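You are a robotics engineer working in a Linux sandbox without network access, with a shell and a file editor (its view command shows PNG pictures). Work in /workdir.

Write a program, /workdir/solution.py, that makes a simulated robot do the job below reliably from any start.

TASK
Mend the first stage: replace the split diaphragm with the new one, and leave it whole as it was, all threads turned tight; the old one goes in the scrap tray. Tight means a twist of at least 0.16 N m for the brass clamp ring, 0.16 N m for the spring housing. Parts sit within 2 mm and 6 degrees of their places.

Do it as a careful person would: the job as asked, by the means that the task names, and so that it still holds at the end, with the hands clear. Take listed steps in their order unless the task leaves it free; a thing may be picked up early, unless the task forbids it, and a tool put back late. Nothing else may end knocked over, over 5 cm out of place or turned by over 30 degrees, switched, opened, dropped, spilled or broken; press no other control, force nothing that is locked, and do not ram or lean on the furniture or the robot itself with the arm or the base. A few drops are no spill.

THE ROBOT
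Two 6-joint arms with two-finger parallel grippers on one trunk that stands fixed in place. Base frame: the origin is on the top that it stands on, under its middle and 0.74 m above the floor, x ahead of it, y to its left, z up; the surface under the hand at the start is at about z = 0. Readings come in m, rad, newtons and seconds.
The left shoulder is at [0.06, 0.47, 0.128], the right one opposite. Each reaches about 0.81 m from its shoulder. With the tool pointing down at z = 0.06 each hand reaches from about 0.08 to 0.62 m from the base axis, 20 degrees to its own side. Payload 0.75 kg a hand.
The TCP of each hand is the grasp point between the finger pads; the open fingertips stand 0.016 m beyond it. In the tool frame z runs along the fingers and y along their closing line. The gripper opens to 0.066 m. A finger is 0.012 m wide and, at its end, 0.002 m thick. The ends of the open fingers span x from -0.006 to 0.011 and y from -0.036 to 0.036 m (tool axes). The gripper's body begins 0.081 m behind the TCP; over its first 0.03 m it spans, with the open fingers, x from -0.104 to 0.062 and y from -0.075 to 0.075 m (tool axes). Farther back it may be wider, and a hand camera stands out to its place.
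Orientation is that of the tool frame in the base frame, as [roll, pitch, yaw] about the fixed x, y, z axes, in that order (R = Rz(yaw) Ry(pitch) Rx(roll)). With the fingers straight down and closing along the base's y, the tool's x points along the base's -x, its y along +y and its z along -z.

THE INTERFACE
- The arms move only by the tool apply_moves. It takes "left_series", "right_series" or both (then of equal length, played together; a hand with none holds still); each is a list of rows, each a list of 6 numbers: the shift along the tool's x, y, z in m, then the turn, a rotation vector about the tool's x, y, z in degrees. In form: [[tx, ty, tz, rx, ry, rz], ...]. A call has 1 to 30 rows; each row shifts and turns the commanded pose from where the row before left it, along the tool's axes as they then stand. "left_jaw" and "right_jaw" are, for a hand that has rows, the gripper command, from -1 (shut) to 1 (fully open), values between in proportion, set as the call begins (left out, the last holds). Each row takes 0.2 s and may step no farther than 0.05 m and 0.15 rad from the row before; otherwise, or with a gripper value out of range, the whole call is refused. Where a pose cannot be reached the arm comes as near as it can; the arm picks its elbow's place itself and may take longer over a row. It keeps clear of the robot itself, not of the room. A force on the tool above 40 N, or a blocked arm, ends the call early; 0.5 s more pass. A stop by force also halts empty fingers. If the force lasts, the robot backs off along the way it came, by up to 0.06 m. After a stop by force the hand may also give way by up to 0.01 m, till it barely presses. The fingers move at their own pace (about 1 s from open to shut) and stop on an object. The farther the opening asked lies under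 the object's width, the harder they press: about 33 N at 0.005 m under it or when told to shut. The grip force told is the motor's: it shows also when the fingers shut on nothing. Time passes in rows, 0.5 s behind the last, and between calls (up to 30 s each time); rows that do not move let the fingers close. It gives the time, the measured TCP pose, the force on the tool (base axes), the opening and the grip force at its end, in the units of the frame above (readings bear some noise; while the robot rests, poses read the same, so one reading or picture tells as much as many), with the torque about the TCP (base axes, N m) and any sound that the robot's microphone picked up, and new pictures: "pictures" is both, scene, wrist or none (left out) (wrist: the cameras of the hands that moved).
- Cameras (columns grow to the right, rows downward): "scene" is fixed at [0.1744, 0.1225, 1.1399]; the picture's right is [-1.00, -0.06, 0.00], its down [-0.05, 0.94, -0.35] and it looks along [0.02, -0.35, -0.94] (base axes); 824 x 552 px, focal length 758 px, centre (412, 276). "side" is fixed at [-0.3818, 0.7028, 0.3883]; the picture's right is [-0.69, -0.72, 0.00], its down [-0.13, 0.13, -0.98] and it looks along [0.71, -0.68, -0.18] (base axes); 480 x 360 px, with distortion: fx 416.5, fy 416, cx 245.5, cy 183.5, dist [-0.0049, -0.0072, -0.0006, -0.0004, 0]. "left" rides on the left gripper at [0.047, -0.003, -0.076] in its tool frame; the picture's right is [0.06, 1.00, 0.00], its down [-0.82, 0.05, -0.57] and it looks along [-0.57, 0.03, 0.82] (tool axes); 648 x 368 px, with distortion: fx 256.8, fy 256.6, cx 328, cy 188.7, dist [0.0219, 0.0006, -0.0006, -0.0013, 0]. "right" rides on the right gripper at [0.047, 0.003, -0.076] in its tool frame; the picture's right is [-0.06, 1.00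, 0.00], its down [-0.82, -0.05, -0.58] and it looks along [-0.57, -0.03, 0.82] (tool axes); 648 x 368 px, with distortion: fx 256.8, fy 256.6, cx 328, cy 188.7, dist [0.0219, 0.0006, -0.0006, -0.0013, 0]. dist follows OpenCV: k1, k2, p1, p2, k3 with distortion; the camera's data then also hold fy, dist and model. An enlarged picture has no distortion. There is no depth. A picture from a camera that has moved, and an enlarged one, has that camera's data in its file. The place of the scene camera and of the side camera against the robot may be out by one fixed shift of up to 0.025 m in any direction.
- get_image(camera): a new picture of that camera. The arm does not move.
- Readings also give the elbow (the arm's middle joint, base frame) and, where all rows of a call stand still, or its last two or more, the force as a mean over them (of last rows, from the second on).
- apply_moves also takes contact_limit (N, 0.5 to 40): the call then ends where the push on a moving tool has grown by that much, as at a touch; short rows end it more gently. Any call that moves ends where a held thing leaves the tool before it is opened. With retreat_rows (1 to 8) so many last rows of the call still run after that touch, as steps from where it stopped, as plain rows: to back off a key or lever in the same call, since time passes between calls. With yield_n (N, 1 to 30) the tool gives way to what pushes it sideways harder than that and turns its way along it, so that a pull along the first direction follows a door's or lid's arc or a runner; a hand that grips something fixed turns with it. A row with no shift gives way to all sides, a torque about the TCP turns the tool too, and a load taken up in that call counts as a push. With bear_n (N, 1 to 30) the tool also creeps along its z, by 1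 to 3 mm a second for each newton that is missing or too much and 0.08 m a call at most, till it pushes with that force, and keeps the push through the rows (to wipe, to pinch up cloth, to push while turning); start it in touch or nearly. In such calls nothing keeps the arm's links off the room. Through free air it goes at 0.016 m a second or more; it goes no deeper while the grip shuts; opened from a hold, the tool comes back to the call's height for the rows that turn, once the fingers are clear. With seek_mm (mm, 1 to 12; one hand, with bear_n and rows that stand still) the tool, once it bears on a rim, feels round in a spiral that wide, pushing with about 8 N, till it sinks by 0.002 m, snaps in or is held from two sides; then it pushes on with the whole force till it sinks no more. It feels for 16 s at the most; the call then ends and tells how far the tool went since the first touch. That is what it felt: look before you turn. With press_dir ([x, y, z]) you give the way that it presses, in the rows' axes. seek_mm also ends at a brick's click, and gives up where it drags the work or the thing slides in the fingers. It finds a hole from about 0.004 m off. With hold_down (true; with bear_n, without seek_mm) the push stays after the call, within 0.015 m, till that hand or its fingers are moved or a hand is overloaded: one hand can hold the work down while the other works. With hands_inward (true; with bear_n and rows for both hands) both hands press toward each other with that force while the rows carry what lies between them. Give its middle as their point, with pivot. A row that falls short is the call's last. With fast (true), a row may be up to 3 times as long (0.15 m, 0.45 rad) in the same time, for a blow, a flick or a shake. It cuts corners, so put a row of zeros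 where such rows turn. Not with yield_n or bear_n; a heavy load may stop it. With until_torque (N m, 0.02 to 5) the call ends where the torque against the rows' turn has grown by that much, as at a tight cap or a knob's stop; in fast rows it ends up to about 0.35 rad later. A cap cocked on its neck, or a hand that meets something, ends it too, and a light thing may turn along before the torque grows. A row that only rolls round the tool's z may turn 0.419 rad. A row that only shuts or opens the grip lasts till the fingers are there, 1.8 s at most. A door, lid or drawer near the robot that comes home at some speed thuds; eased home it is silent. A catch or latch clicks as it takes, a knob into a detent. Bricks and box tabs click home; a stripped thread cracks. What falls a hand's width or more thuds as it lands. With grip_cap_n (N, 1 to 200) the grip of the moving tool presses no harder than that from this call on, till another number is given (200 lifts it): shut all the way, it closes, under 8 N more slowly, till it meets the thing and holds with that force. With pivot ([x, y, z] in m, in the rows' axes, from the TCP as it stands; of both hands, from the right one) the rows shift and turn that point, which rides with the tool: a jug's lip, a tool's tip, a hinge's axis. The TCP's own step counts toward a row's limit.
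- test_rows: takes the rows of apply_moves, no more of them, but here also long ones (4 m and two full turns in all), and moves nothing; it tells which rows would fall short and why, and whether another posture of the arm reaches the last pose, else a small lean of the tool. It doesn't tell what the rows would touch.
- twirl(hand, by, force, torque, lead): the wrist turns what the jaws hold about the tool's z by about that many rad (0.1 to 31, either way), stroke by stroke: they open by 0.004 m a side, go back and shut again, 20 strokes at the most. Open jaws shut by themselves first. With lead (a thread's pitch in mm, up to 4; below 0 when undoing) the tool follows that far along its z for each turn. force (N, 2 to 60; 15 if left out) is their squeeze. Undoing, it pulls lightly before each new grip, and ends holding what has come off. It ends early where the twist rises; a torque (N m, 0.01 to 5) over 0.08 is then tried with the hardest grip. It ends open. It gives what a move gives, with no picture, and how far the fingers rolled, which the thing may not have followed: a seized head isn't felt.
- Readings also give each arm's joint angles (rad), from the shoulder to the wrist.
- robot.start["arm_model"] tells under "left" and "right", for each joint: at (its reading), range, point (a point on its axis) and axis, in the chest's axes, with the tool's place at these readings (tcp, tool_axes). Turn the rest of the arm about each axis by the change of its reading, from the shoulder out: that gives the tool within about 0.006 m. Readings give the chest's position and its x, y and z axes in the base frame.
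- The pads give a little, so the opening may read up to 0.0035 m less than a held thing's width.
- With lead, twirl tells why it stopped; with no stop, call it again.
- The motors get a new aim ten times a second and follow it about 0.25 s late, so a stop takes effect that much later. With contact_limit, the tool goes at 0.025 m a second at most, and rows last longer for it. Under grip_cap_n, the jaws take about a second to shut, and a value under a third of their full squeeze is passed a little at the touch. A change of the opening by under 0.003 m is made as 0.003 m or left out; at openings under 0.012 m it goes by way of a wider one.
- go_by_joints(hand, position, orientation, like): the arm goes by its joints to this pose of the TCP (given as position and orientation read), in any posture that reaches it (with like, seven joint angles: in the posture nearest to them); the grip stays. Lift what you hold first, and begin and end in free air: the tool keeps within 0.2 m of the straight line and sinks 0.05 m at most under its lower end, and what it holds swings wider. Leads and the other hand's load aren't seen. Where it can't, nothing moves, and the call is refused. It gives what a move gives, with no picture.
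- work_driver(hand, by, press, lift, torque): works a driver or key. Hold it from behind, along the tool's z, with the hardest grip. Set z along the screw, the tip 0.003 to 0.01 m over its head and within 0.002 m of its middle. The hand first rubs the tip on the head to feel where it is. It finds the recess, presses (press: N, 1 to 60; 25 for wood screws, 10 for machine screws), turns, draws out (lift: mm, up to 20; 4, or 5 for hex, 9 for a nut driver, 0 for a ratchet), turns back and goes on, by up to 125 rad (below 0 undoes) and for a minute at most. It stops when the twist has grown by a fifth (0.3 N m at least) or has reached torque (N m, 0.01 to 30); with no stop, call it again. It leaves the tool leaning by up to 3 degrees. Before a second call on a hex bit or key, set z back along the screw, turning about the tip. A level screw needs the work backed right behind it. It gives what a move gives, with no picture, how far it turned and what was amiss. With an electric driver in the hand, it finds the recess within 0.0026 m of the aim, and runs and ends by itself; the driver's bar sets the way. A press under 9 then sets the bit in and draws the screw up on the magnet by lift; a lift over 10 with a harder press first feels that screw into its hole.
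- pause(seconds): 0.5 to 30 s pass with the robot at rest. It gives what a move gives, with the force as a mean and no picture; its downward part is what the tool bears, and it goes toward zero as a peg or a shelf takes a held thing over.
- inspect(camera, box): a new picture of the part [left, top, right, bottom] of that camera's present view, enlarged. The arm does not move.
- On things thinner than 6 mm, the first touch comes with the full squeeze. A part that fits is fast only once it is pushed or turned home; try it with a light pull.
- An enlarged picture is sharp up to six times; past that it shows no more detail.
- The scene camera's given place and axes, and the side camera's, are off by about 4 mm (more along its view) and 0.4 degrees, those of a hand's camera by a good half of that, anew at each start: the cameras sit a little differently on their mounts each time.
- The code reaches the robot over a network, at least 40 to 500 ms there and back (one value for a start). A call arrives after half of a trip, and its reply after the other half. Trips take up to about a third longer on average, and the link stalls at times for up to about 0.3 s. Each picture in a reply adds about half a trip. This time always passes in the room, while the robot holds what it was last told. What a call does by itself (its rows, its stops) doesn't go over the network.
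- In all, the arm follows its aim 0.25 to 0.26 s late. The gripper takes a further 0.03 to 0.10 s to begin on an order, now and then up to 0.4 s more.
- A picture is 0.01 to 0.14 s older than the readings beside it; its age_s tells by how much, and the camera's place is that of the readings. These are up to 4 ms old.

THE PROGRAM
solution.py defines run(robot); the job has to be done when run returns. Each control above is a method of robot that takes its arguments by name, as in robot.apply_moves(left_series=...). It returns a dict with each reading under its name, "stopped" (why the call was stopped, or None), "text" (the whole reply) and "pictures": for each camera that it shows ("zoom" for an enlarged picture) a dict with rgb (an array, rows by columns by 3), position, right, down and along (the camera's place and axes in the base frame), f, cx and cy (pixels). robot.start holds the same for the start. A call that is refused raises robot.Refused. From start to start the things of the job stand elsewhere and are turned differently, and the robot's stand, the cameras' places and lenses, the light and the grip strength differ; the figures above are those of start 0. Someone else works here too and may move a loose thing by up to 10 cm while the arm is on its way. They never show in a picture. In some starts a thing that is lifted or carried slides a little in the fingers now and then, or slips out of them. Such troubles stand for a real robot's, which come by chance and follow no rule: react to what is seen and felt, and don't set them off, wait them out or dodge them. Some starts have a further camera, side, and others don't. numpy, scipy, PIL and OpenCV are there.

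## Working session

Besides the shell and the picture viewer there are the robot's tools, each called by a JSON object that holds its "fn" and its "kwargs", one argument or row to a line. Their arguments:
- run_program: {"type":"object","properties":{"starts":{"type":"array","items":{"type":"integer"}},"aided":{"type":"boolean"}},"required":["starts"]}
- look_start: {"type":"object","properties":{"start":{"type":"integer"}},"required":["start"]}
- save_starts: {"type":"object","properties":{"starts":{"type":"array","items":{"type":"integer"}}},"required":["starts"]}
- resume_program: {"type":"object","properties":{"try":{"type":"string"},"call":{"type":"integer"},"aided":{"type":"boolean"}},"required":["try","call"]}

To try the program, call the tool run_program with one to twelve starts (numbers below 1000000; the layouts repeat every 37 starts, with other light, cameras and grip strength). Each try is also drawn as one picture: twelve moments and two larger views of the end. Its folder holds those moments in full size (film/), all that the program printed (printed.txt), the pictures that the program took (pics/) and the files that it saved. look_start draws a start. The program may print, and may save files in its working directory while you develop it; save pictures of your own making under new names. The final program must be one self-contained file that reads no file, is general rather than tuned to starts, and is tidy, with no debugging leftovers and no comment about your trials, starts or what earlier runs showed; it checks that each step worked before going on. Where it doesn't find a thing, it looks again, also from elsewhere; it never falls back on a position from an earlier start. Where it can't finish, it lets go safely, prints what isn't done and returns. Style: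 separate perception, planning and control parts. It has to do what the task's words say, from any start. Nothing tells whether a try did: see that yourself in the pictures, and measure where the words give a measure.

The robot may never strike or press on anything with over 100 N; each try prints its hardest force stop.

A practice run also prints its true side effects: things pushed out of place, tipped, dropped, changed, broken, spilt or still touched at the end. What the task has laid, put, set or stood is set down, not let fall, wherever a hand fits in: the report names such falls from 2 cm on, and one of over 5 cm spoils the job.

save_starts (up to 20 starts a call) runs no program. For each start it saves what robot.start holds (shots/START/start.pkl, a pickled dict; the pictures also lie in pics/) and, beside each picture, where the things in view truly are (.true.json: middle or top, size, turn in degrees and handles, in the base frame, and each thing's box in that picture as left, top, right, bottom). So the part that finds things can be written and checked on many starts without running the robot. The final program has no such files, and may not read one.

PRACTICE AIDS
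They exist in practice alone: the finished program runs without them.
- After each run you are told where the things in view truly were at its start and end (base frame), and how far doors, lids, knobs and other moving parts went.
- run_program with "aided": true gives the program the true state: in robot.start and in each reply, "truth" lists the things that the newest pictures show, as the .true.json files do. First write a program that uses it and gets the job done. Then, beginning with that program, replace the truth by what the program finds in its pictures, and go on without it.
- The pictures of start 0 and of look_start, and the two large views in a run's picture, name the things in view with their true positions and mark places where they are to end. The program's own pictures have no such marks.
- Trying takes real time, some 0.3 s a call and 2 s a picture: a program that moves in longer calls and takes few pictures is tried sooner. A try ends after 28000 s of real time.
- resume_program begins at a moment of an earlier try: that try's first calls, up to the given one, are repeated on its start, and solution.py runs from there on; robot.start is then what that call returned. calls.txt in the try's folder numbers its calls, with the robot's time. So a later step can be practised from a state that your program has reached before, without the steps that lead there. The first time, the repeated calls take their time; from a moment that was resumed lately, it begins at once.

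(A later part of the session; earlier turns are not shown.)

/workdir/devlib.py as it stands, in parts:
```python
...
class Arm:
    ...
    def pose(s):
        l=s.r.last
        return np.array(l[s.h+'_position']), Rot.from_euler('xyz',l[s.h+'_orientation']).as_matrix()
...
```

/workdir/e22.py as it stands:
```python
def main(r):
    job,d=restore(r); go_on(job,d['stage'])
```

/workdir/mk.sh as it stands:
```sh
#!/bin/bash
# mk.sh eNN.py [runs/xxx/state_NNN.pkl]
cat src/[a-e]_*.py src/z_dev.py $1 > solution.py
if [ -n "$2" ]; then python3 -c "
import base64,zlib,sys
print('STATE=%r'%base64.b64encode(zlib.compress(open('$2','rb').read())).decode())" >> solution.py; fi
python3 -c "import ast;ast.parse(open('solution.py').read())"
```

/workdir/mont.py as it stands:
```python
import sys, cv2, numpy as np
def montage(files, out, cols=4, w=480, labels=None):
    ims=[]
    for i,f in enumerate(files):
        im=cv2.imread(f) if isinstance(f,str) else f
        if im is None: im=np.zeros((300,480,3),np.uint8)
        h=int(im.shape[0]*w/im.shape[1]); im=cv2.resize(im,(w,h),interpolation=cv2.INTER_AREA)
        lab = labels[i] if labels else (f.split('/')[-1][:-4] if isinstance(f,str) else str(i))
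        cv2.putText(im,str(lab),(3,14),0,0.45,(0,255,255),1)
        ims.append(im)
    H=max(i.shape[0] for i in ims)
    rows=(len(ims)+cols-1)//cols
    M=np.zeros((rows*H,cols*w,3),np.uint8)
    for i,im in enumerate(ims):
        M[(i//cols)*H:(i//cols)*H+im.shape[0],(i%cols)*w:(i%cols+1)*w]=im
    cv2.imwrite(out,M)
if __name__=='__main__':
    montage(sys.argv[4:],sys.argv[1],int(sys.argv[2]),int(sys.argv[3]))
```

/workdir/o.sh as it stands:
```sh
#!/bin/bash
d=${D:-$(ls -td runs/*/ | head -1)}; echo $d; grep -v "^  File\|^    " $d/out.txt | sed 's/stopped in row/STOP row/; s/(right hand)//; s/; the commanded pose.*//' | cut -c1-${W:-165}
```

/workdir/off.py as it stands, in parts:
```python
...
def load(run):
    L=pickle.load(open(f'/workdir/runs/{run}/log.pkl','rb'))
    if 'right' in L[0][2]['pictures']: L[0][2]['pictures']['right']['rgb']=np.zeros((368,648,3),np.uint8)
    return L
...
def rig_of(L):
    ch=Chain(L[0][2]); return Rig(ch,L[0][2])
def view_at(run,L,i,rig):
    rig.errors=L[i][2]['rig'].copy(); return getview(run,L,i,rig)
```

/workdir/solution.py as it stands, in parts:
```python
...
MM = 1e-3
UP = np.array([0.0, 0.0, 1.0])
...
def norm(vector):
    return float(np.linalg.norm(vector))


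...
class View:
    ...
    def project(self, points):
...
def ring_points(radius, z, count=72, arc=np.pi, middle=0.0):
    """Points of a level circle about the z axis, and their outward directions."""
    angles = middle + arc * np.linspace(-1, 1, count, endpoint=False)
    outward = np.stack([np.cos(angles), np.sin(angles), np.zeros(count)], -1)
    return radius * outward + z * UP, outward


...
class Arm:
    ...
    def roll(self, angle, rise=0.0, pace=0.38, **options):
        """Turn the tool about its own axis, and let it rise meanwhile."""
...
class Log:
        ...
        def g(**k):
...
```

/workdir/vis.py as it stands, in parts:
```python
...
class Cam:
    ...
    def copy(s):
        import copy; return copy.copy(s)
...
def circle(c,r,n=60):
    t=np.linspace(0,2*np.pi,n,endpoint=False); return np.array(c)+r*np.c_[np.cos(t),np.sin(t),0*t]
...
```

```bash
cd /workdir && ./o.sh | sed -n '121,330p' | grep -v "relax\|open t\| up t\|^holder\|lift\|hover\| back " | cut -c1-150; tail -5 runs/020_start0/printed.txt | cut -c1-600
```

```text
  #254 truth new [268, -321, 90] yaw 14 tilt 0 ; first [272, -318, 0] yaw -115 tilt 0
  #258 truth new [270, -320, 84] yaw 12 tilt 18 ; first [272, -318, 0] yaw -115 tilt 0
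== mark 258 stage stage 8
  #260 truth white [132, -223, 0] yaw -77 tilt 0 ; first [272, -318, 0] yaw -115 tilt 0
#265 at thrust ring True [ 131.128 -219.557   -0.062] t=327 p=[ 131.8 -218.9    0.2] tilt=[-0.9 -0.2] j6=0.05 F=[-2, -7, 0] Tz=0.04 w=65.5 g=0  
#266 shut t=328 p=[ 130.8 -219.1    0.1] tilt=[-0.9  0. ] j6=0.04 F=[-2, -6, 0] Tz=0.08 w=24.1 g=34  
  #267 truth white [132, -223, 0] yaw -77 tilt 0 ; first [272, -318, 0] yaw -115 tilt 0
#270 over stack t=334 p=[ 272.  -312.1  121.5] tilt=[0.5 0.3] j6=0.02 F=[-6, -4, -3] Tz=0.02 w=24.1 g=33  
  #272 truth white [271, -317, 121] yaw -115 tilt 1 ; first [272, -318, 0] yaw -115 tilt 0
== mark 273 insert stage 8
#278 entry True [ 272.983 -313.031 1153.489] t=340 p=[ 273.  -313.4   99.4] tilt=[0.6 0.1] j6=0.02 F=[-1, -1, 3] Tz=-0.02 w=24.1 g=33  
#279 press t=341 p=[ 272.9 -313.1   97.1] tilt=[0.4 0.5] j6=0.02 F=[-4, -3, 0] Tz=0.02 w=24.1 g=33  
#280 press t=342 p=[ 273.6 -312.7   96.2] tilt=[0.6 0.2] j6=0.02 F=[4, 1, 4] Tz=0.04 w=24.1 g=33  
#281 press t=343 p=[ 273.5 -313.    94.6] tilt=[0.6 0.1] j6=0.02 F=[2, 2, 5] Tz=-0.02 w=24.1 g=33  
#282 press t=344 p=[ 273.3 -313.    93. ] tilt=[0.7 0. ] j6=0.02 F=[2, 2, 10] Tz=-0.02 w=24.1 g=33  
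#283 press t=345 p=[ 273.8 -312.5   92.2] tilt=[ 0.9 -0.2] j6=0.02 F=[2, 2, 11] Tz=-0.01 w=24.1 g=33  
#284 press t=346 p=[ 274.  -312.4   92. ] tilt=[ 0.9 -0.2] j6=0.02 F=[3, 2, 12] Tz=-0.01 w=24.1 g=33  
#285 press t=347 p=[ 274.3 -312.2   91. ] tilt=[ 1.  -0.4] j6=0.02 F=[2, 1, 12] Tz=-0.01 w=24.1 g=33  
#286 press t=348 p=[ 274.6 -312.    90.5] tilt=[ 1.1 -0.6] j6=0.02 F=[1, 1, 12] Tz=-0.02 w=24.1 g=33  
#287 press t=349 p=[ 275.  -311.7   89.8] tilt=[ 1.1 -0.6] j6=0.02 F=[0, 0, 15] Tz=0.0 w=24.1 g=32  
#288 in t=350 p=[ 275.1 -311.6   89.4] tilt=[ 1.1 -0.6] j6=0.02 F=[0, 1, 16] Tz=0.02 w=24.1 g=33  
  #289 truth white [274, -317, 87] yaw -114 tilt 13 ; first [272, -318, 0] yaw -115 tilt 0
  #293 truth white [274, -317, 85] yaw -115 tilt 16 ; first [272, -318, 0] yaw -115 tilt 0
== mark 293 stage stage 9
  #295 truth brass [173, -146, 0] yaw -178 tilt 0 ; first [272, -318, 0] yaw -115 tilt 0
#299 at clamp ring True [ 170.757 -141.852   -1.289] t=361 p=[ 170.6 -142.2   -1.6] tilt=[-0.1 -0.1] j6=0.03 F=[2, 3, 5] Tz=0.07 w=51.9 g=0  
#300 shut t=362 p=[ 170.5 -141.4   -1.5] tilt=[ 0.  -0.1] j6=0.03 F=[1, 2, 1] Tz=-0.02 w=37.7 g=33  
  #301 truth brass [173, -146, 0] yaw -178 tilt 0 ; first [272, -318, 0] yaw -115 tilt 0
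#304 over stack t=368 p=[ 271.  -311.5  124.9] tilt=[ 0.5 -0.3] j6=0.03 F=[6, 5, -1] Tz=-0.02 w=37.7 g=33  
  #306 truth brass [271, -317, 126] yaw 147 tilt 1 ; first [272, -318, 0] yaw -115 tilt 0
== mark 307 insert stage 9
#311 entry True [ 272.833 -313.125 1153.887] t=374 p=[ 273.  -312.8  100.3] tilt=[ 0.8 -0.2] j6=0.01 F=[-4, -5, 1] Tz=0.05 w=37.7 g=33  
#312 press t=376 p=[ 272.2 -313.4   97.4] tilt=[ 0.7 -0.1] j6=0.01 F=[4, 4, 3] Tz=-0.02 w=37.7 g=33  
#313 press t=377 p=[ 272.7 -313.3   95.8] tilt=[ 0.9 -0.4] j6=0.01 F=[3, 2, 3] Tz=-0.02 w=37.7 g=33  
#314 press t=378 p=[ 272.9 -313.2   93.7] tilt=[ 0.7 -0.2] j6=0.01 F=[-6, -4, -2] Tz=-0.01 w=37.7 g=33  
#315 press t=379 p=[ 272.5 -313.5   91.4] tilt=[ 0.8 -0.3] j6=0.01 F=[4, 3, 4] Tz=0.03 w=37.7 g=33  
#316 press t=381 p=[ 272.2 -313.6   89.2] tilt=[ 0.9 -0.5] j6=0.01 F=[3, 2, 3] Tz=0.04 w=37.7 g=33  
#317 press t=382 p=[ 272.7 -313.2   87.1] tilt=[ 0.8 -0.3] j6=0.01 F=[-4, -4, 0] Tz=0.01 w=37.7 g=34  
#318 press t=383 p=[ 272.9 -312.8   85.5] tilt=[ 1.  -0.4] j6=0.01 F=[4, 4, 9] Tz=-0.02 w=37.7 g=33  
#319 in t=384 p=[ 272.9 -312.8   85.5] tilt=[ 1.2 -0.6] j6=0.01 F=[3, 4, 14] Tz=0.02 w=37.7 g=34  
  #320 truth brass [272, -318, 87] yaw 147 tilt 0 ; first [272, -318, 0] yaw -115 tilt 0
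== mark 320 screw stage 9
#321 do t=388 p=[ 273.2 -312.4   84.2] tilt=[ 1.3 -0.8] j6=2.87 F=[3, 3, 8] Tz=0.03 w=37.7 g=33  
  #322 truth brass [272, -318, 86] yaw -16 tilt 0 ; first [272, -318, 0] yaw -115 tilt 0
#324 at clamp ring True [ 273.271 -312.192   84.319] t=392 p=[ 273.7 -312.3   84.2] tilt=[ 1.2 -0.9] j6=-2.87 F=[6, 4, -1] Tz=0.0 w=49.6 g=0  
#325 shut t=394 p=[ 273.3 -312.5   84.3] tilt=[ 1.2 -0.8] j6=-2.88 F=[4, 2, 0] Tz=-0.01 w=38.3 g=33  
#326 do t=397 p=[ 272.9 -313.    84.4] tilt=[ 1.3 -0.8] j6=-0.72 F=[0, 0, -1] Tz=-0.04 w=37.7 g=31 STOP row 13 : the torque grew by the amount asked
  #327 truth brass [272, -318, 86] yaw -127 tilt 0 ; first [272, -318, 0] yaw -115 tilt 0
  #331 truth brass [272, -318, 86] yaw -127 tilt 0 ; first [272, -318, 0] yaw -115 tilt 0
== mark 331 stage stage 10
  #334 truth black [152, -185, 0] yaw -80 tilt 0 ; first [272, -318, 0] yaw -115 tilt 0
#338 at spring pad True [ 151.1   -181.11    -0.052] t=408 p=[ 151.5 -180.7   -0.3] tilt=[ 0.3 -0.1] j6=0.03 F=[1, 2, 5] Tz=0.03 w=24.1 g=0  
#339 shut t=410 p=[ 150.5 -181.2   -1.1] tilt=[0.2 0.3] j6=0.02 F=[0, 1, 5] Tz=-0.04 w=8.7 g=33  
  #340 truth black [152, -185, 0] yaw -80 tilt 0 ; first [272, -318, 0] yaw -115 tilt 0
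#343 over stack t=415 p=[ 274.7 -312.3  124.6] tilt=[0.  0.1] j6=0.02 F=[-7, -5, -4] Tz=-0.04 w=8.7 g=33  
  #345 truth black [274, -317, 125] yaw -117 tilt 0 ; first [272, -318, 0] yaw -115 tilt 0
== mark 346 insert stage 10
#350 entry True [ 272.799 -313.206 1154.246] t=421 p=[ 273.  -313.5  102.2] tilt=[ 0.1 -0.1] j6=0.02 F=[0, -1, 4] Tz=0.01 w=8.7 g=33  
#351 press t=422 p=[ 271.9 -314.1   99.4] tilt=[0. 0.] j6=0.02 F=[3, 1, 4] Tz=-0.03 w=8.7 g=33  
#352 in t=423 p=[ 272.6 -313.8   98.9] tilt=[ 0.2 -0.2] j6=0.02 F=[3, 0, 11] Tz=-0.02 w=8.7 g=33  
  #353 truth black [272, -319, 99] yaw -117 tilt 0 ; first [272, -318, 0] yaw -115 tilt 0
  #357 truth black [275, -317, 94] yaw -117 tilt 17 ; first [272, -318, 0] yaw -115 tilt 0
== mark 357 stage stage 11
  #359 truth main [121, -274, 0] yaw -78 tilt 0 ; red [121, -274, 23] yaw -78 tilt 0 ; first [272, -318, 0] yaw -115 tilt 0
#363 at spring with its guide True [ 120.439 -269.827    0.091] t=435 p=[ 120.4 -269.3    0.1] tilt=[-0.3 -0.3] j6=0.04 F=[2, 1, 6] Tz=-0.03 w=31.9 g=
#364 shut t=436 p=[ 120.2 -270.2   -0.2] tilt=[-0.2 -0.3] j6=0.04 F=[-1, 2, 11] Tz=-0.03 w=17.4 g=33  
  #365 truth main [121, -274, 0] yaw -78 tilt 0 ; red [121, -274, 23] yaw -78 tilt 0 ; first [272, -318, 0] yaw -115 tilt 0
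#368 over stack t=442 p=[ 276.9 -311.   131.5] tilt=[0.  0.2] j6=0.02 F=[-8, -4, -3] Tz=-0.01 w=17.4 g=33  
  #370 truth main [277, -316, 132] yaw -115 tilt 1 ; red [277, -317, 155] yaw -114 tilt 1 ; first [272, -318, 0] yaw -115 tilt 0
== mark 371 insert stage 11
#375 entry True [ 272.893 -312.926 1154.134] t=447 p=[ 272.7 -312.6  114.1] tilt=[ 0.4 -0.3] j6=0.03 F=[1, 2, 4] Tz=-0.01 w=17.4 g=33  
#376 press t=448 p=[ 273.2 -312.5  113.4] tilt=[ 0.3 -0.3] j6=0.03 F=[-1, 0, 2] Tz=-0.02 w=17.4 g=33  
#377 press t=450 p=[ 273.8 -312.6  112.2] tilt=[ 0.5 -0.5] j6=0.03 F=[3, 3, 5] Tz=-0.02 w=17.4 g=33  
#378 press t=450 p=[ 273.8 -312.5  111.6] tilt=[ 0.5 -0.6] j6=0.03 F=[4, 2, 9] Tz=-0.01 w=17.4 g=33  
#379 in t=452 p=[ 274.  -312.4  111.3] tilt=[ 0.5 -0.6] j6=0.03 F=[6, 3, 10] Tz=0.0 w=17.4 g=33  
  #380 truth main [274, -318, 112] yaw -115 tilt 1 ; red [273, -318, 134] yaw -114 tilt 1 ; first [272, -318, 0] yaw -115 tilt 0
  #384 truth main [272, -318, 102] yaw -112 tilt 0 ; red [272, -318, 124] yaw -112 tilt 0 ; first [272, -318, 0] yaw -115 tilt 0
== mark 384 stage stage 12
  #386 truth spring [194, -73, 0] yaw 129 tilt 0 ; first [272, -318, 0] yaw -115 tilt 0
#390 at spring housing True [190.678 -67.791   0.262] t=463 p=[190.2 -68.2   0.3] tilt=[-0.1 -0.1] j6=0.03 F=[1, 2, 5] Tz=-0.02 w=62.1 g=0  
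#391 shut t=465 p=[190.4 -67.8   0.1] tilt=[-0.1 -0.1] j6=0.02 F=[0, 1, 0] Tz=0.03 w=48.1 g=33  
  #392 truth spring [193, -73, 0] yaw 129 tilt 0 ; first [272, -318, 0] yaw -115 tilt 0
#395 over stack t=471 p=[ 274.3 -312.1  165.3] tilt=[ 0.6 -0.5] j6=0.02 F=[6, 6, 1] Tz=-0.05 w=48.1 g=33  
  #397 truth spring [273, -318, 164] yaw 93 tilt 1 ; first [272, -318, 0] yaw -115 tilt 0
== mark 398 insert stage 12
#402 entry True [ 272.962 -313.098 1154.038] t=477 p=[ 273.  -313.3  140. ] tilt=[ 1.  -1.1] j6=0.03 F=[1, 3, 2] Tz=-0.01 w=48.1 g=33  
#406 entry t=485 p=[ 272.9 -313.1   83.7] tilt=[ 1.1 -1.2] j6=0.03 F=[-1, 1, 2] Tz=-0.07 w=48.1 g=33  
#407 press t=486 p=[ 273.2 -313.    81.3] tilt=[ 0.9 -0.8] j6=0.03 F=[-3, -2, 1] Tz=0.0 w=48.1 g=33  
#408 press t=487 p=[ 273.  -312.8   79.5] tilt=[ 0.7 -0.6] j6=0.03 F=[-7, -5, -4] Tz=-0.01 w=48.1 g=33  
#409 in t=488 p=[ 273.4 -312.3   78.8] tilt=[ 0.8 -0.7] j6=0.03 F=[3, 2, 6] Tz=-0.01 w=48.1 g=33  
  #410 truth spring [272, -318, 78] yaw 93 tilt 0 ; first [272, -318, 0] yaw -115 tilt 0
== mark 410 screw stage 12
#411 do t=492 p=[ 273.2 -313.    78.1] tilt=[ 0.5 -1. ] j6=2.87 F=[1, 3, 4] Tz=0.08 w=48.1 g=33  
  #412 truth spring [272, -318, 78] yaw -70 tilt 0 ; first [272, -318, 0] yaw -115 tilt 0
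#414 at spring housing True [ 272.987 -312.492   77.611] t=497 p=[ 273.6 -311.9   78.6] tilt=[ 0.5 -1.1] j6=-2.87 F=[0, 0, -2] Tz=0.01 w=60.3 g=0  
#415 shut t=498 p=[ 273.1 -312.8   77.8] tilt=[ 0.3 -1.1] j6=-2.87 F=[-2, -1, -1] Tz=0.02 w=47.3 g=33  
#416 do t=505 p=[ 273.2 -312.9   77.9] tilt=[ 0.3 -1.2] j6=2.87 F=[4, 0, 0] Tz=0.03 w=47.6 g=33  
  #417 truth spring [272, -318, 76] yaw -38 tilt 0 ; first [272, -318, 0] yaw -115 tilt 0
#421 at spring housing True [ 273.025 -312.821   77.657] t=512 p=[ 272.3 -312.8   78.8] tilt=[ 0.2 -1.3] j6=-2.88 F=[8, 5, 1] Tz=-0.04 w=60.6 g=0  
#422 shut t=513 p=[ 273.1 -312.8   77.6] tilt=[ 0.1 -1.4] j6=-2.88 F=[3, 3, 0] Tz=0.02 w=48.1 g=32  
#423 do t=520 p=[ 274.7 -314.6   77.9] tilt=[-0.2 -1.7] j6=2.87 F=[6, 0, 0] Tz=0.04 w=47.6 g=31  
  #424 truth spring [273, -320, 75] yaw -12 tilt 0 ; first [273, -320, 0] yaw -117 tilt 0
#427 at spring housing True [ 274.549 -314.224   77.797] t=526 p=[ 274.3 -315.    78.9] tilt=[-0.2 -1.9] j6=-2.88 F=[6, 4, 2] Tz=-0.01 w=59.7 g=0  
#428 shut t=527 p=[ 274.7 -314.9   77.7] tilt=[-0.2 -1.9] j6=-2.88 F=[2, 1, 1] Tz=-0.02 w=48.1 g=33  
#429 do t=534 p=[ 274.7 -314.6   78. ] tilt=[-0.3 -2. ] j6=2.87 F=[-1, 0, 0] Tz=0.13 w=48.4 g=33  
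  #430 truth spring [273, -320, 73] yaw 17 tilt 0 ; first [273, -320, 0] yaw -117 tilt 0
#434 at spring housing True [ 274.785 -314.424   77.69 ] t=541 p=[ 274.3 -314.3   77.7] tilt=[ 0.1 -2.7] j6=-2.88 F=[7, 6, 2] Tz=-0.06 w=60.3 g=0  
#435 shut t=542 p=[ 275.  -314.9   77.5] tilt=[ 0.1 -2.8] j6=-2.88 F=[6, 5, -2] Tz=-0.01 w=48.1 g=33  
#436 do t=549 p=[ 274.3 -314.2   79. ] tilt=[ 0.2 -2.8] j6=2.27 F=[-2, -1, 1] Tz=-0.35 w=47.8 g=31 STOP row 27 : the torque grew by the amount asked
  #437 truth spring [273, -320, 72] yaw 90 tilt 0 ; first [273, -320, 0] yaw -117 tilt 0
  #441 truth spring [273, -320, 72] yaw 90 tilt 0 ; first [273, -320, 0] yaw -117 tilt 0
== mark 441 stage stage 13
```

```bash
cd /workdir/runs/020_start0 && python3 ../../mont.py ../../pics/m.png 4 400 $(for i in 111 117 120 130 134 140 166 178 182 188 191 202 206 213 216 229 232 238 242 243 244 254 258 273; do ls c${i}_*; done); python3 ../../mont.py ../../pics/m2.png 4 400 $(for i in 260 272 289 293 295 306 307 320 334 345 346 357 359 370 371 384 386 396 397 398; do ls c${i}_*; done) ../016_start0/c087_zoom.png ../016_start0/c096_zoom.png ../016_start0/c013_zoom.png ../016_start0/c011_right.png
```

```text
[ WARN:0@0.121] global loadsave.cpp:275 findDecoder imread_('../016_start0/c013_zoom.png'): can't open/read file: check file path/integrity
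```

View /workdir/pics/m.png

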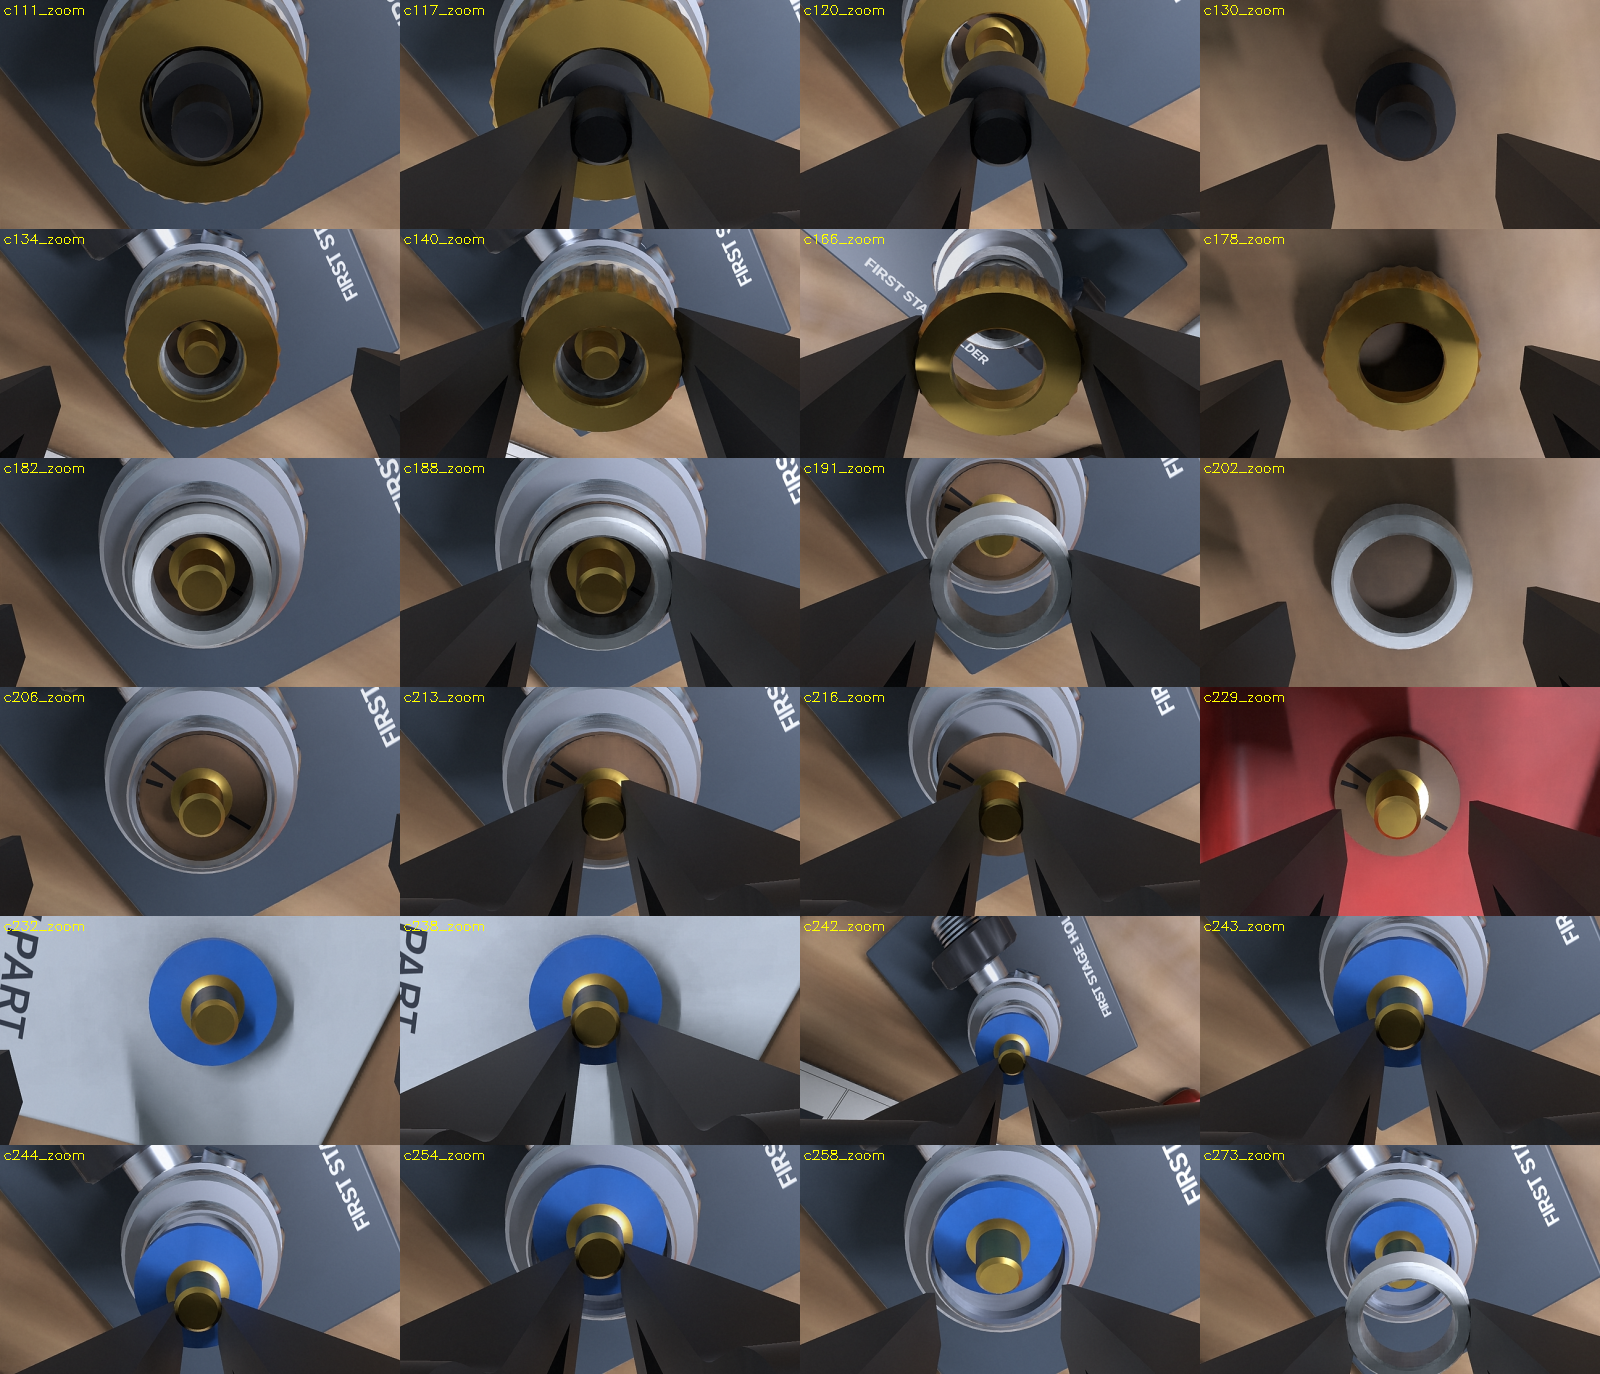

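View /workdir/pics/m2.png

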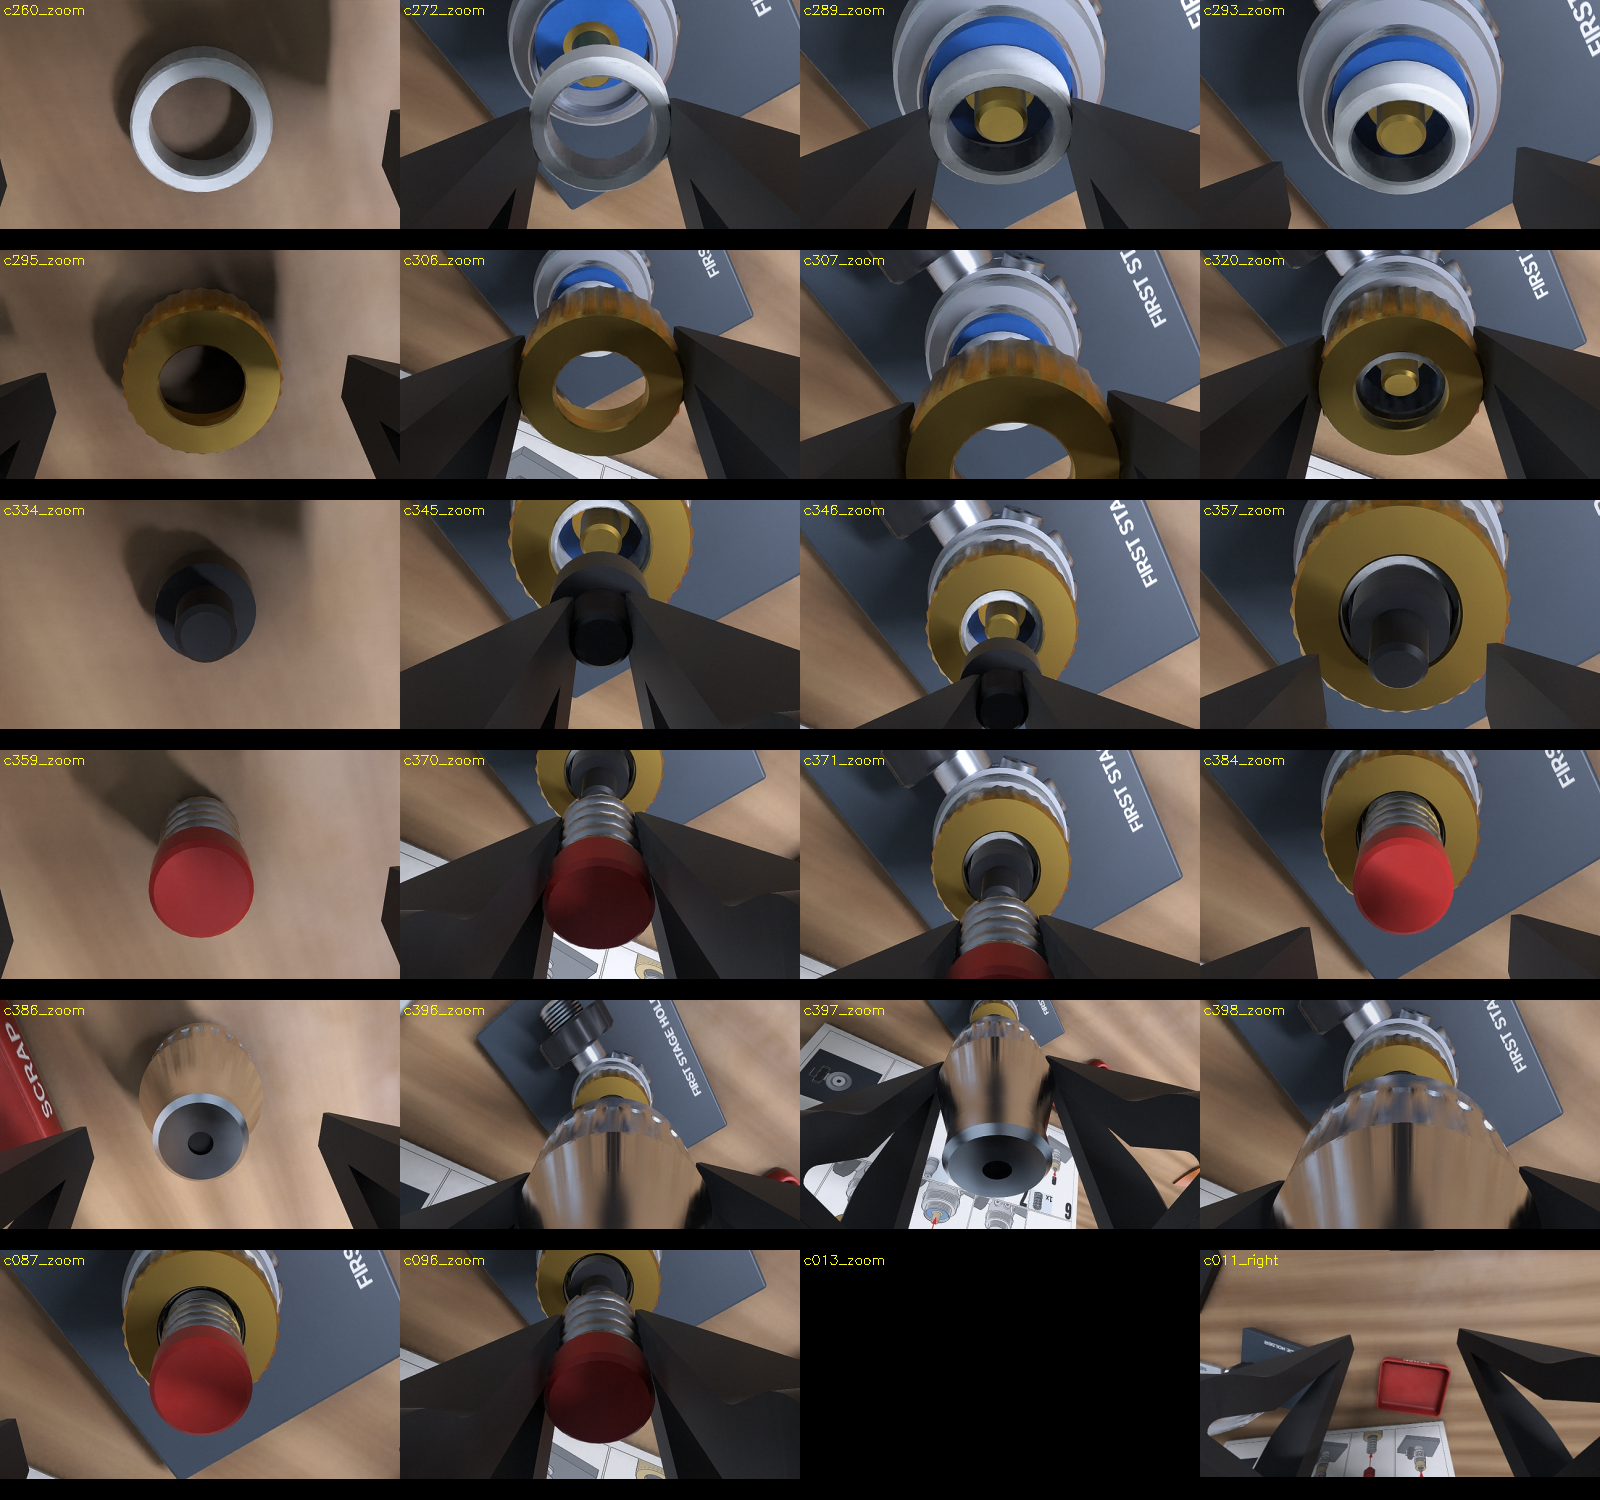

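```bash
cd /workdir
cat > t10.py <<'E'
from off import *
from scipy.ndimage import maximum_filter
class EdgeMap:
    def __init__(self, view, blur):
        smooth = cv2.GaussianBlur(view.rgb, (0, 0), blur)
        gy, gx = np.gradient(smooth * 2.5 * blur, axis=(0, 1))
        self.tensor = np.stack([gx * gx, gx * gy, gy * gy], -1).mean(axis=2).astype(np.float32)
    def response(self, pixels):
        t = np.roll(pixels, -1, -2) - np.roll(pixels, 1, -2); t /= np.linalg.norm(t, axis=-1, keepdims=True) + 1e-9
        sh=pixels.shape[:-1]; flat=pixels.reshape(-1,sh[-1],2).astype(np.float32)
        m=np.concatenate([cv2.remap(self.tensor, flat[i:i+30000], None, cv2.INTER_LINEAR) for i in range(0,len(flat),30000)]).reshape(sh+(3,))
        along = m[...,0]*t[...,0]**2+2*m[...,1]*t[...,0]*t[...,1]+m[...,2]*t[...,1]**2
        across = m[...,0]+m[...,2]-along
        return np.maximum(np.log((across+9)/(3*np.maximum(along,0)+9)),0)
def acc(run,i,circle,zr,rmax,p=None):
    L=load(run); rig=rig_of(L); v=view_at(run,L,i,rig); p=L[i][2]['tag'][1].copy() if p is None else p
    d=v.position-p; mid=np.arctan2(d[1],d[0]); U=ring_points(1,0,72,middle=mid)[1]; ang=np.linspace(-180,180,72,endpoint=False)
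    for blur,st in ((4,.4),(2,.15),(1,.04)):
        E=EdgeMap(v,blur); g=np.stack(np.meshgrid(*[np.arange(-12,13)*st*MM]*2,[0]),-1).reshape(-1,3)
        s=E.response(v.project((p+g)[:,None]+circle[0]*MM*U+circle[1]*MM*UP)).mean(-1); p=p+g[s.argmax()]
    R=np.arange(2,rmax,0.05); Z=np.arange(zr[1],zr[0],-0.1)
    s=E.response(v.project(p+R[None,:,None,None]*MM*U+Z[:,None,None,None]*MM*UP))
    near=s[...,np.abs(ang)<=60].mean(-1); far=s[...,np.abs(ang)>=120].mean(-1); side=s[...,(np.abs(ang)>60)&(np.abs(ang)<120)].mean(-1)
    print(run,i,(p*1e3).round(2))
    for name,A in (('all',(near+far+side)/3),('near',s[...,np.abs(ang)<=90].mean(-1)),('far',s[...,np.abs(ang)>=90].mean(-1))):
        pk=np.argwhere((A==maximum_filter(A,(13,7)))&(A>1.2)); pk=sorted(pk,key=lambda k:-A[tuple(k)])[:9]
        print('  ',name,' '.join(f'({R[b]:.2f},{Z[a]:.1f}):{A[a,b]:.1f}' for a,b in pk))
    return v,p
if __name__=='__main__':
    r='020_start0'
    acc(r,202,(9.25,8),(-2,10),14); acc(r,260,(9.25,8),(-2,10),14); acc(r,182,(9.25,8),(-14,12),23)
    acc(r,206,(6.4,2),(-10,15),23); acc(r,229,(13,1.5),(-2,15),14); acc(r,232,(13,1.5),(-2,15),14)
    acc(r,178,(10.5,18),(-2,20),21); acc(r,134,(10.5,18),(-8,20),23); acc(r,130,(8.5,8),(-2,20),10); acc(r,334,(8.5,8),(-2,20),10)
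    acc(r,359,(9,36.5),(20,39),11); acc('016_start0',87,(9,36),(20,39),11); acc(r,386,(3.8,71.3),(60,74),18); acc('016_start1',21,(3.8,71.3),(60,74),18)
E
time python3 t10.py
```

```text
020_start0 202 [ 131.32 -219.24   -0.06]
   all (9.60,7.3):4.4 (13.10,7.4):4.0 (9.85,8.5):3.3 (12.70,8.3):2.9 (13.05,-0.1):2.2 (9.45,0.7):2.0 (9.25,9.7):1.9 (13.25,1.2):1.9 (11.85,2.5):1.7
   near (9.60,7.3):4.0 (13.15,7.6):3.4 (13.15,0.5):2.9 (12.65,8.1):1.7 (11.80,2.4):1.4
   far (9.50,7.4):4.8 (13.05,7.5):4.7 (10.25,7.5):3.7 (9.60,0.2):3.5 (9.15,9.9):3.3 (7.20,5.7):1.4 (13.70,0.5):1.3 (13.15,1.7):1.2
020_start0 260 [ 131.64 -219.59   -0.06]
   all (9.45,7.8):2.9 (12.90,7.5):2.8 (12.60,8.6):2.6 (9.80,8.6):2.6 (10.25,8.2):1.8 (13.35,1.8):1.7 (12.10,4.1):1.7 (11.75,3.1):1.7 (13.00,0.8):1.7
   near (9.25,6.6):3.2 (9.85,8.4):2.8 (12.85,7.1):2.7 (13.25,8.5):2.5 (10.20,9.9):2.5 (12.35,5.0):2.3 (12.30,7.9):2.2 (12.70,9.1):2.2 (12.65,-1.0):2.1
   far (9.25,8.4):3.6 (10.05,6.6):3.5 (12.60,8.6):3.5 (13.40,6.9):3.3 (11.90,10.0):3.1 (9.65,9.0):2.8 (10.45,7.6):2.7 (9.20,10.0):2.7 (9.85,0.2):2.4
020_start0 182 [ 272.94 -312.73   88.  ]
   all (9.60,7.0):4.6 (4.60,8.9):4.0 (3.70,9.6):3.9 (21.15,-7.1):3.6 (13.10,7.0):3.3 (20.15,-5.0):3.0 (15.20,2.5):3.0 (20.10,-6.1):3.0 (6.55,-0.5):2.9
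   near (9.55,6.9):4.8 (13.65,0.9):4.2 (3.70,9.6):3.8 (13.05,6.7):3.8 (6.55,-0.4):3.7 (13.15,7.5):3.7 (13.20,0.8):3.7 (4.60,8.9):3.7 (4.40,8.2):3.6
   far (21.05,-6.8):4.7 (9.70,6.8):4.6 (4.50,9.1):4.5 (3.75,9.5):4.0 (20.15,-5.0):3.8 (12.65,8.6):3.4 (12.35,9.3):3.4 (20.25,-6.6):3.2 (15.00,2.9):3.2
020_start0 206 [ 275.21 -312.63   85.  ]
   all (15.05,0.6):2.8 (15.25,0.0):2.8 (15.40,-2.6):2.8 (15.10,-1.4):2.8 (17.75,-2.9):2.5 (16.10,1.6):2.4 (15.30,2.1):2.4 (15.45,2.9):2.4 (17.35,-0.8):2.3
   near (15.15,0.9):3.3 (15.45,-2.0):2.6 (13.90,-5.8):2.4 (17.55,-3.9):2.4 (17.35,-5.6):2.3 (16.10,1.6):2.2 (14.30,-3.7):2.2 (16.45,3.9):2.2 (21.90,-6.8):2.2
   far (15.80,-3.9):3.5 (20.65,-7.4):3.0 (17.30,-0.7):3.0 (20.35,-6.8):3.0 (20.95,-8.3):3.0 (18.90,-3.8):3.0 (17.85,-3.1):2.9 (18.50,-4.7):2.8 (19.55,-7.0):2.8
020_start0 229 [ 304.99 -131.3     3.06]
   all (4.60,11.6):3.6 (3.75,12.5):3.5 (13.15,2.3):3.2 (6.60,2.5):2.3
   near (13.20,2.5):3.7 (4.55,11.5):3.6 (6.60,2.5):3.1 (3.75,12.5):2.4 (4.40,2.5):1.9 (2.00,4.8):1.2
   far (3.75,12.5):4.6 (4.50,11.9):3.7 (13.10,2.4):2.9 (12.30,4.4):2.2 (11.35,6.5):1.9 (6.65,1.8):1.5
020_start0 232 [ 283.65 -487.39   16.7 ]
   all (13.30,1.4):4.1 (4.60,10.7):3.7 (6.60,1.5):3.4 (3.75,11.7):2.8 (3.95,12.4):2.7 (4.70,2.9):1.9 (5.95,7.0):1.6
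   near (6.65,1.7):4.9 (13.30,0.1):3.9 (13.25,1.3):3.8 (4.70,2.9):3.5 (4.55,10.4):3.3 (3.80,11.9):3.0
   far (13.30,1.4):4.4 (4.60,10.7):4.2 (3.75,11.7):2.6 (6.55,1.7):2.0 (10.35,8.2):1.6 (7.70,13.9):1.6 (8.30,12.6):1.5
020_start0 178 [ 171.08 -141.26   -1.29]
   all (10.60,18.1):3.9 (18.75,18.3):2.9 (10.25,15.9):2.0 (19.65,16.7):1.6 (14.85,3.7):1.3 (9.55,14.3):1.3
   near (10.55,17.8):3.2 (18.75,18.3):3.1 (19.70,16.5):1.2 (19.75,2.7):1.2
   far (10.60,18.1):4.5 (18.55,18.9):2.8 (10.65,14.8):2.3 (14.10,5.3):2.1 (12.80,7.9):2.1 (13.40,6.7):2.0 (12.05,9.5):2.0 (14.65,4.1):2.0 (16.85,-0.5):1.6
020_start0 134 [ 272.9 -313.    82. ]
   all (4.55,15.4):3.5 (9.45,13.8):3.3 (10.60,18.0):3.3 (18.55,18.2):3.3 (10.85,19.0):3.2 (6.50,6.5):2.8 (9.75,15.3):2.7 (3.95,16.9):2.5 (22.55,-7.9):2.2
   near (22.60,-7.9):3.9 (20.10,1.0):3.5 (6.55,6.7):3.4 (10.60,18.0):3.4 (9.60,14.8):3.3 (4.35,14.7):3.1 (21.25,-7.7):3.1 (10.95,19.4):3.1 (18.60,18.5):2.9
   far (4.40,15.8):4.0 (11.05,18.5):3.8 (9.50,13.6):3.7 (18.55,18.2):3.7 (10.60,17.9):3.2 (11.25,16.6):3.1 (10.20,14.0):3.1 (9.50,6.9):3.0 (10.65,14.8):2.6
020_start0 130 [ 150.38 -180.65   -0.05]
   all (8.95,6.7):3.1 (5.15,15.7):2.1 (4.45,17.6):1.2
   near (8.90,6.5):2.5 (8.75,-1.8):1.8 (5.30,7.4):1.7 (5.15,15.6):1.5
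   far (8.80,7.1):3.8 (5.15,15.9):2.9 (4.10,18.4):2.0 (6.95,11.9):2.0 (6.55,12.8):1.9
020_start0 334 [ 150.78 -180.29   -0.05]
   all (8.95,6.5):2.9 (5.20,15.6):2.6 (4.40,17.5):1.7
   near (8.95,6.5):2.3 (5.10,15.3):2.0 (4.15,16.6):1.9 (8.90,-1.1):1.6 (5.25,6.9):1.6
   far (8.80,7.0):3.5 (5.25,15.4):3.3 (3.95,18.5):2.2 (6.60,12.5):1.9
020_start0 359 [ 120.4  -270.11    0.09]
   all (10.05,35.6):3.5 (9.20,37.4):2.7 (10.05,28.0):1.7
   near (10.05,28.0):3.1 (9.10,36.9):2.9 (10.00,35.3):2.6 (9.50,21.1):1.8 (9.80,24.1):1.8 (10.05,25.1):1.8 (10.05,23.0):1.7
   far (10.10,35.5):4.5 (9.00,37.9):3.0
016_start0 87 [ 272.96 -313.02  102.  ]
   all (10.05,35.0):3.3 (9.05,36.0):1.8 (9.25,37.0):1.7 (10.20,28.0):1.5
   near (10.10,27.4):2.9 (10.00,34.7):2.7 (9.95,20.5):1.6 (10.15,22.8):1.6 (9.50,20.2):1.5 (9.70,21.5):1.5 (8.30,20.5):1.5
   far (10.10,34.9):4.0 (9.10,35.8):2.6 (8.95,37.5):2.6
020_start0 386 [190.47 -68.46   0.26]
   all (12.90,71.3):4.6 (3.90,71.3):4.3 (15.05,69.1):3.6 (3.00,68.9):1.4
   near (12.80,70.9):4.6 (15.00,69.0):4.1 (3.95,71.4):3.8 (13.40,63.5):1.9 (9.55,61.0):1.5
   far (3.90,71.4):4.9 (12.85,71.5):4.8 (15.35,68.3):3.2 (15.60,67.4):3.1 (3.75,69.4):1.9
016_start1 21 [ 294.85 -358.75   72.  ]
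   all (12.85,71.3):5.3 (15.20,69.4):3.9 (3.95,71.4):3.8 (14.80,67.5):3.2 (3.55,70.1):2.2
   near (13.00,71.6):5.4 (15.15,69.2):4.1 (4.00,71.5):3.8 (15.10,63.4):1.4
   far (13.35,70.3):5.6 (12.65,71.8):5.4 (3.90,71.5):3.8 (15.10,69.7):3.8 (15.85,66.1):3.0 (17.60,62.6):2.0 (3.70,69.5):1.8
real	0m8.537s
user	0m6.872s
sys	0m1.999s
```

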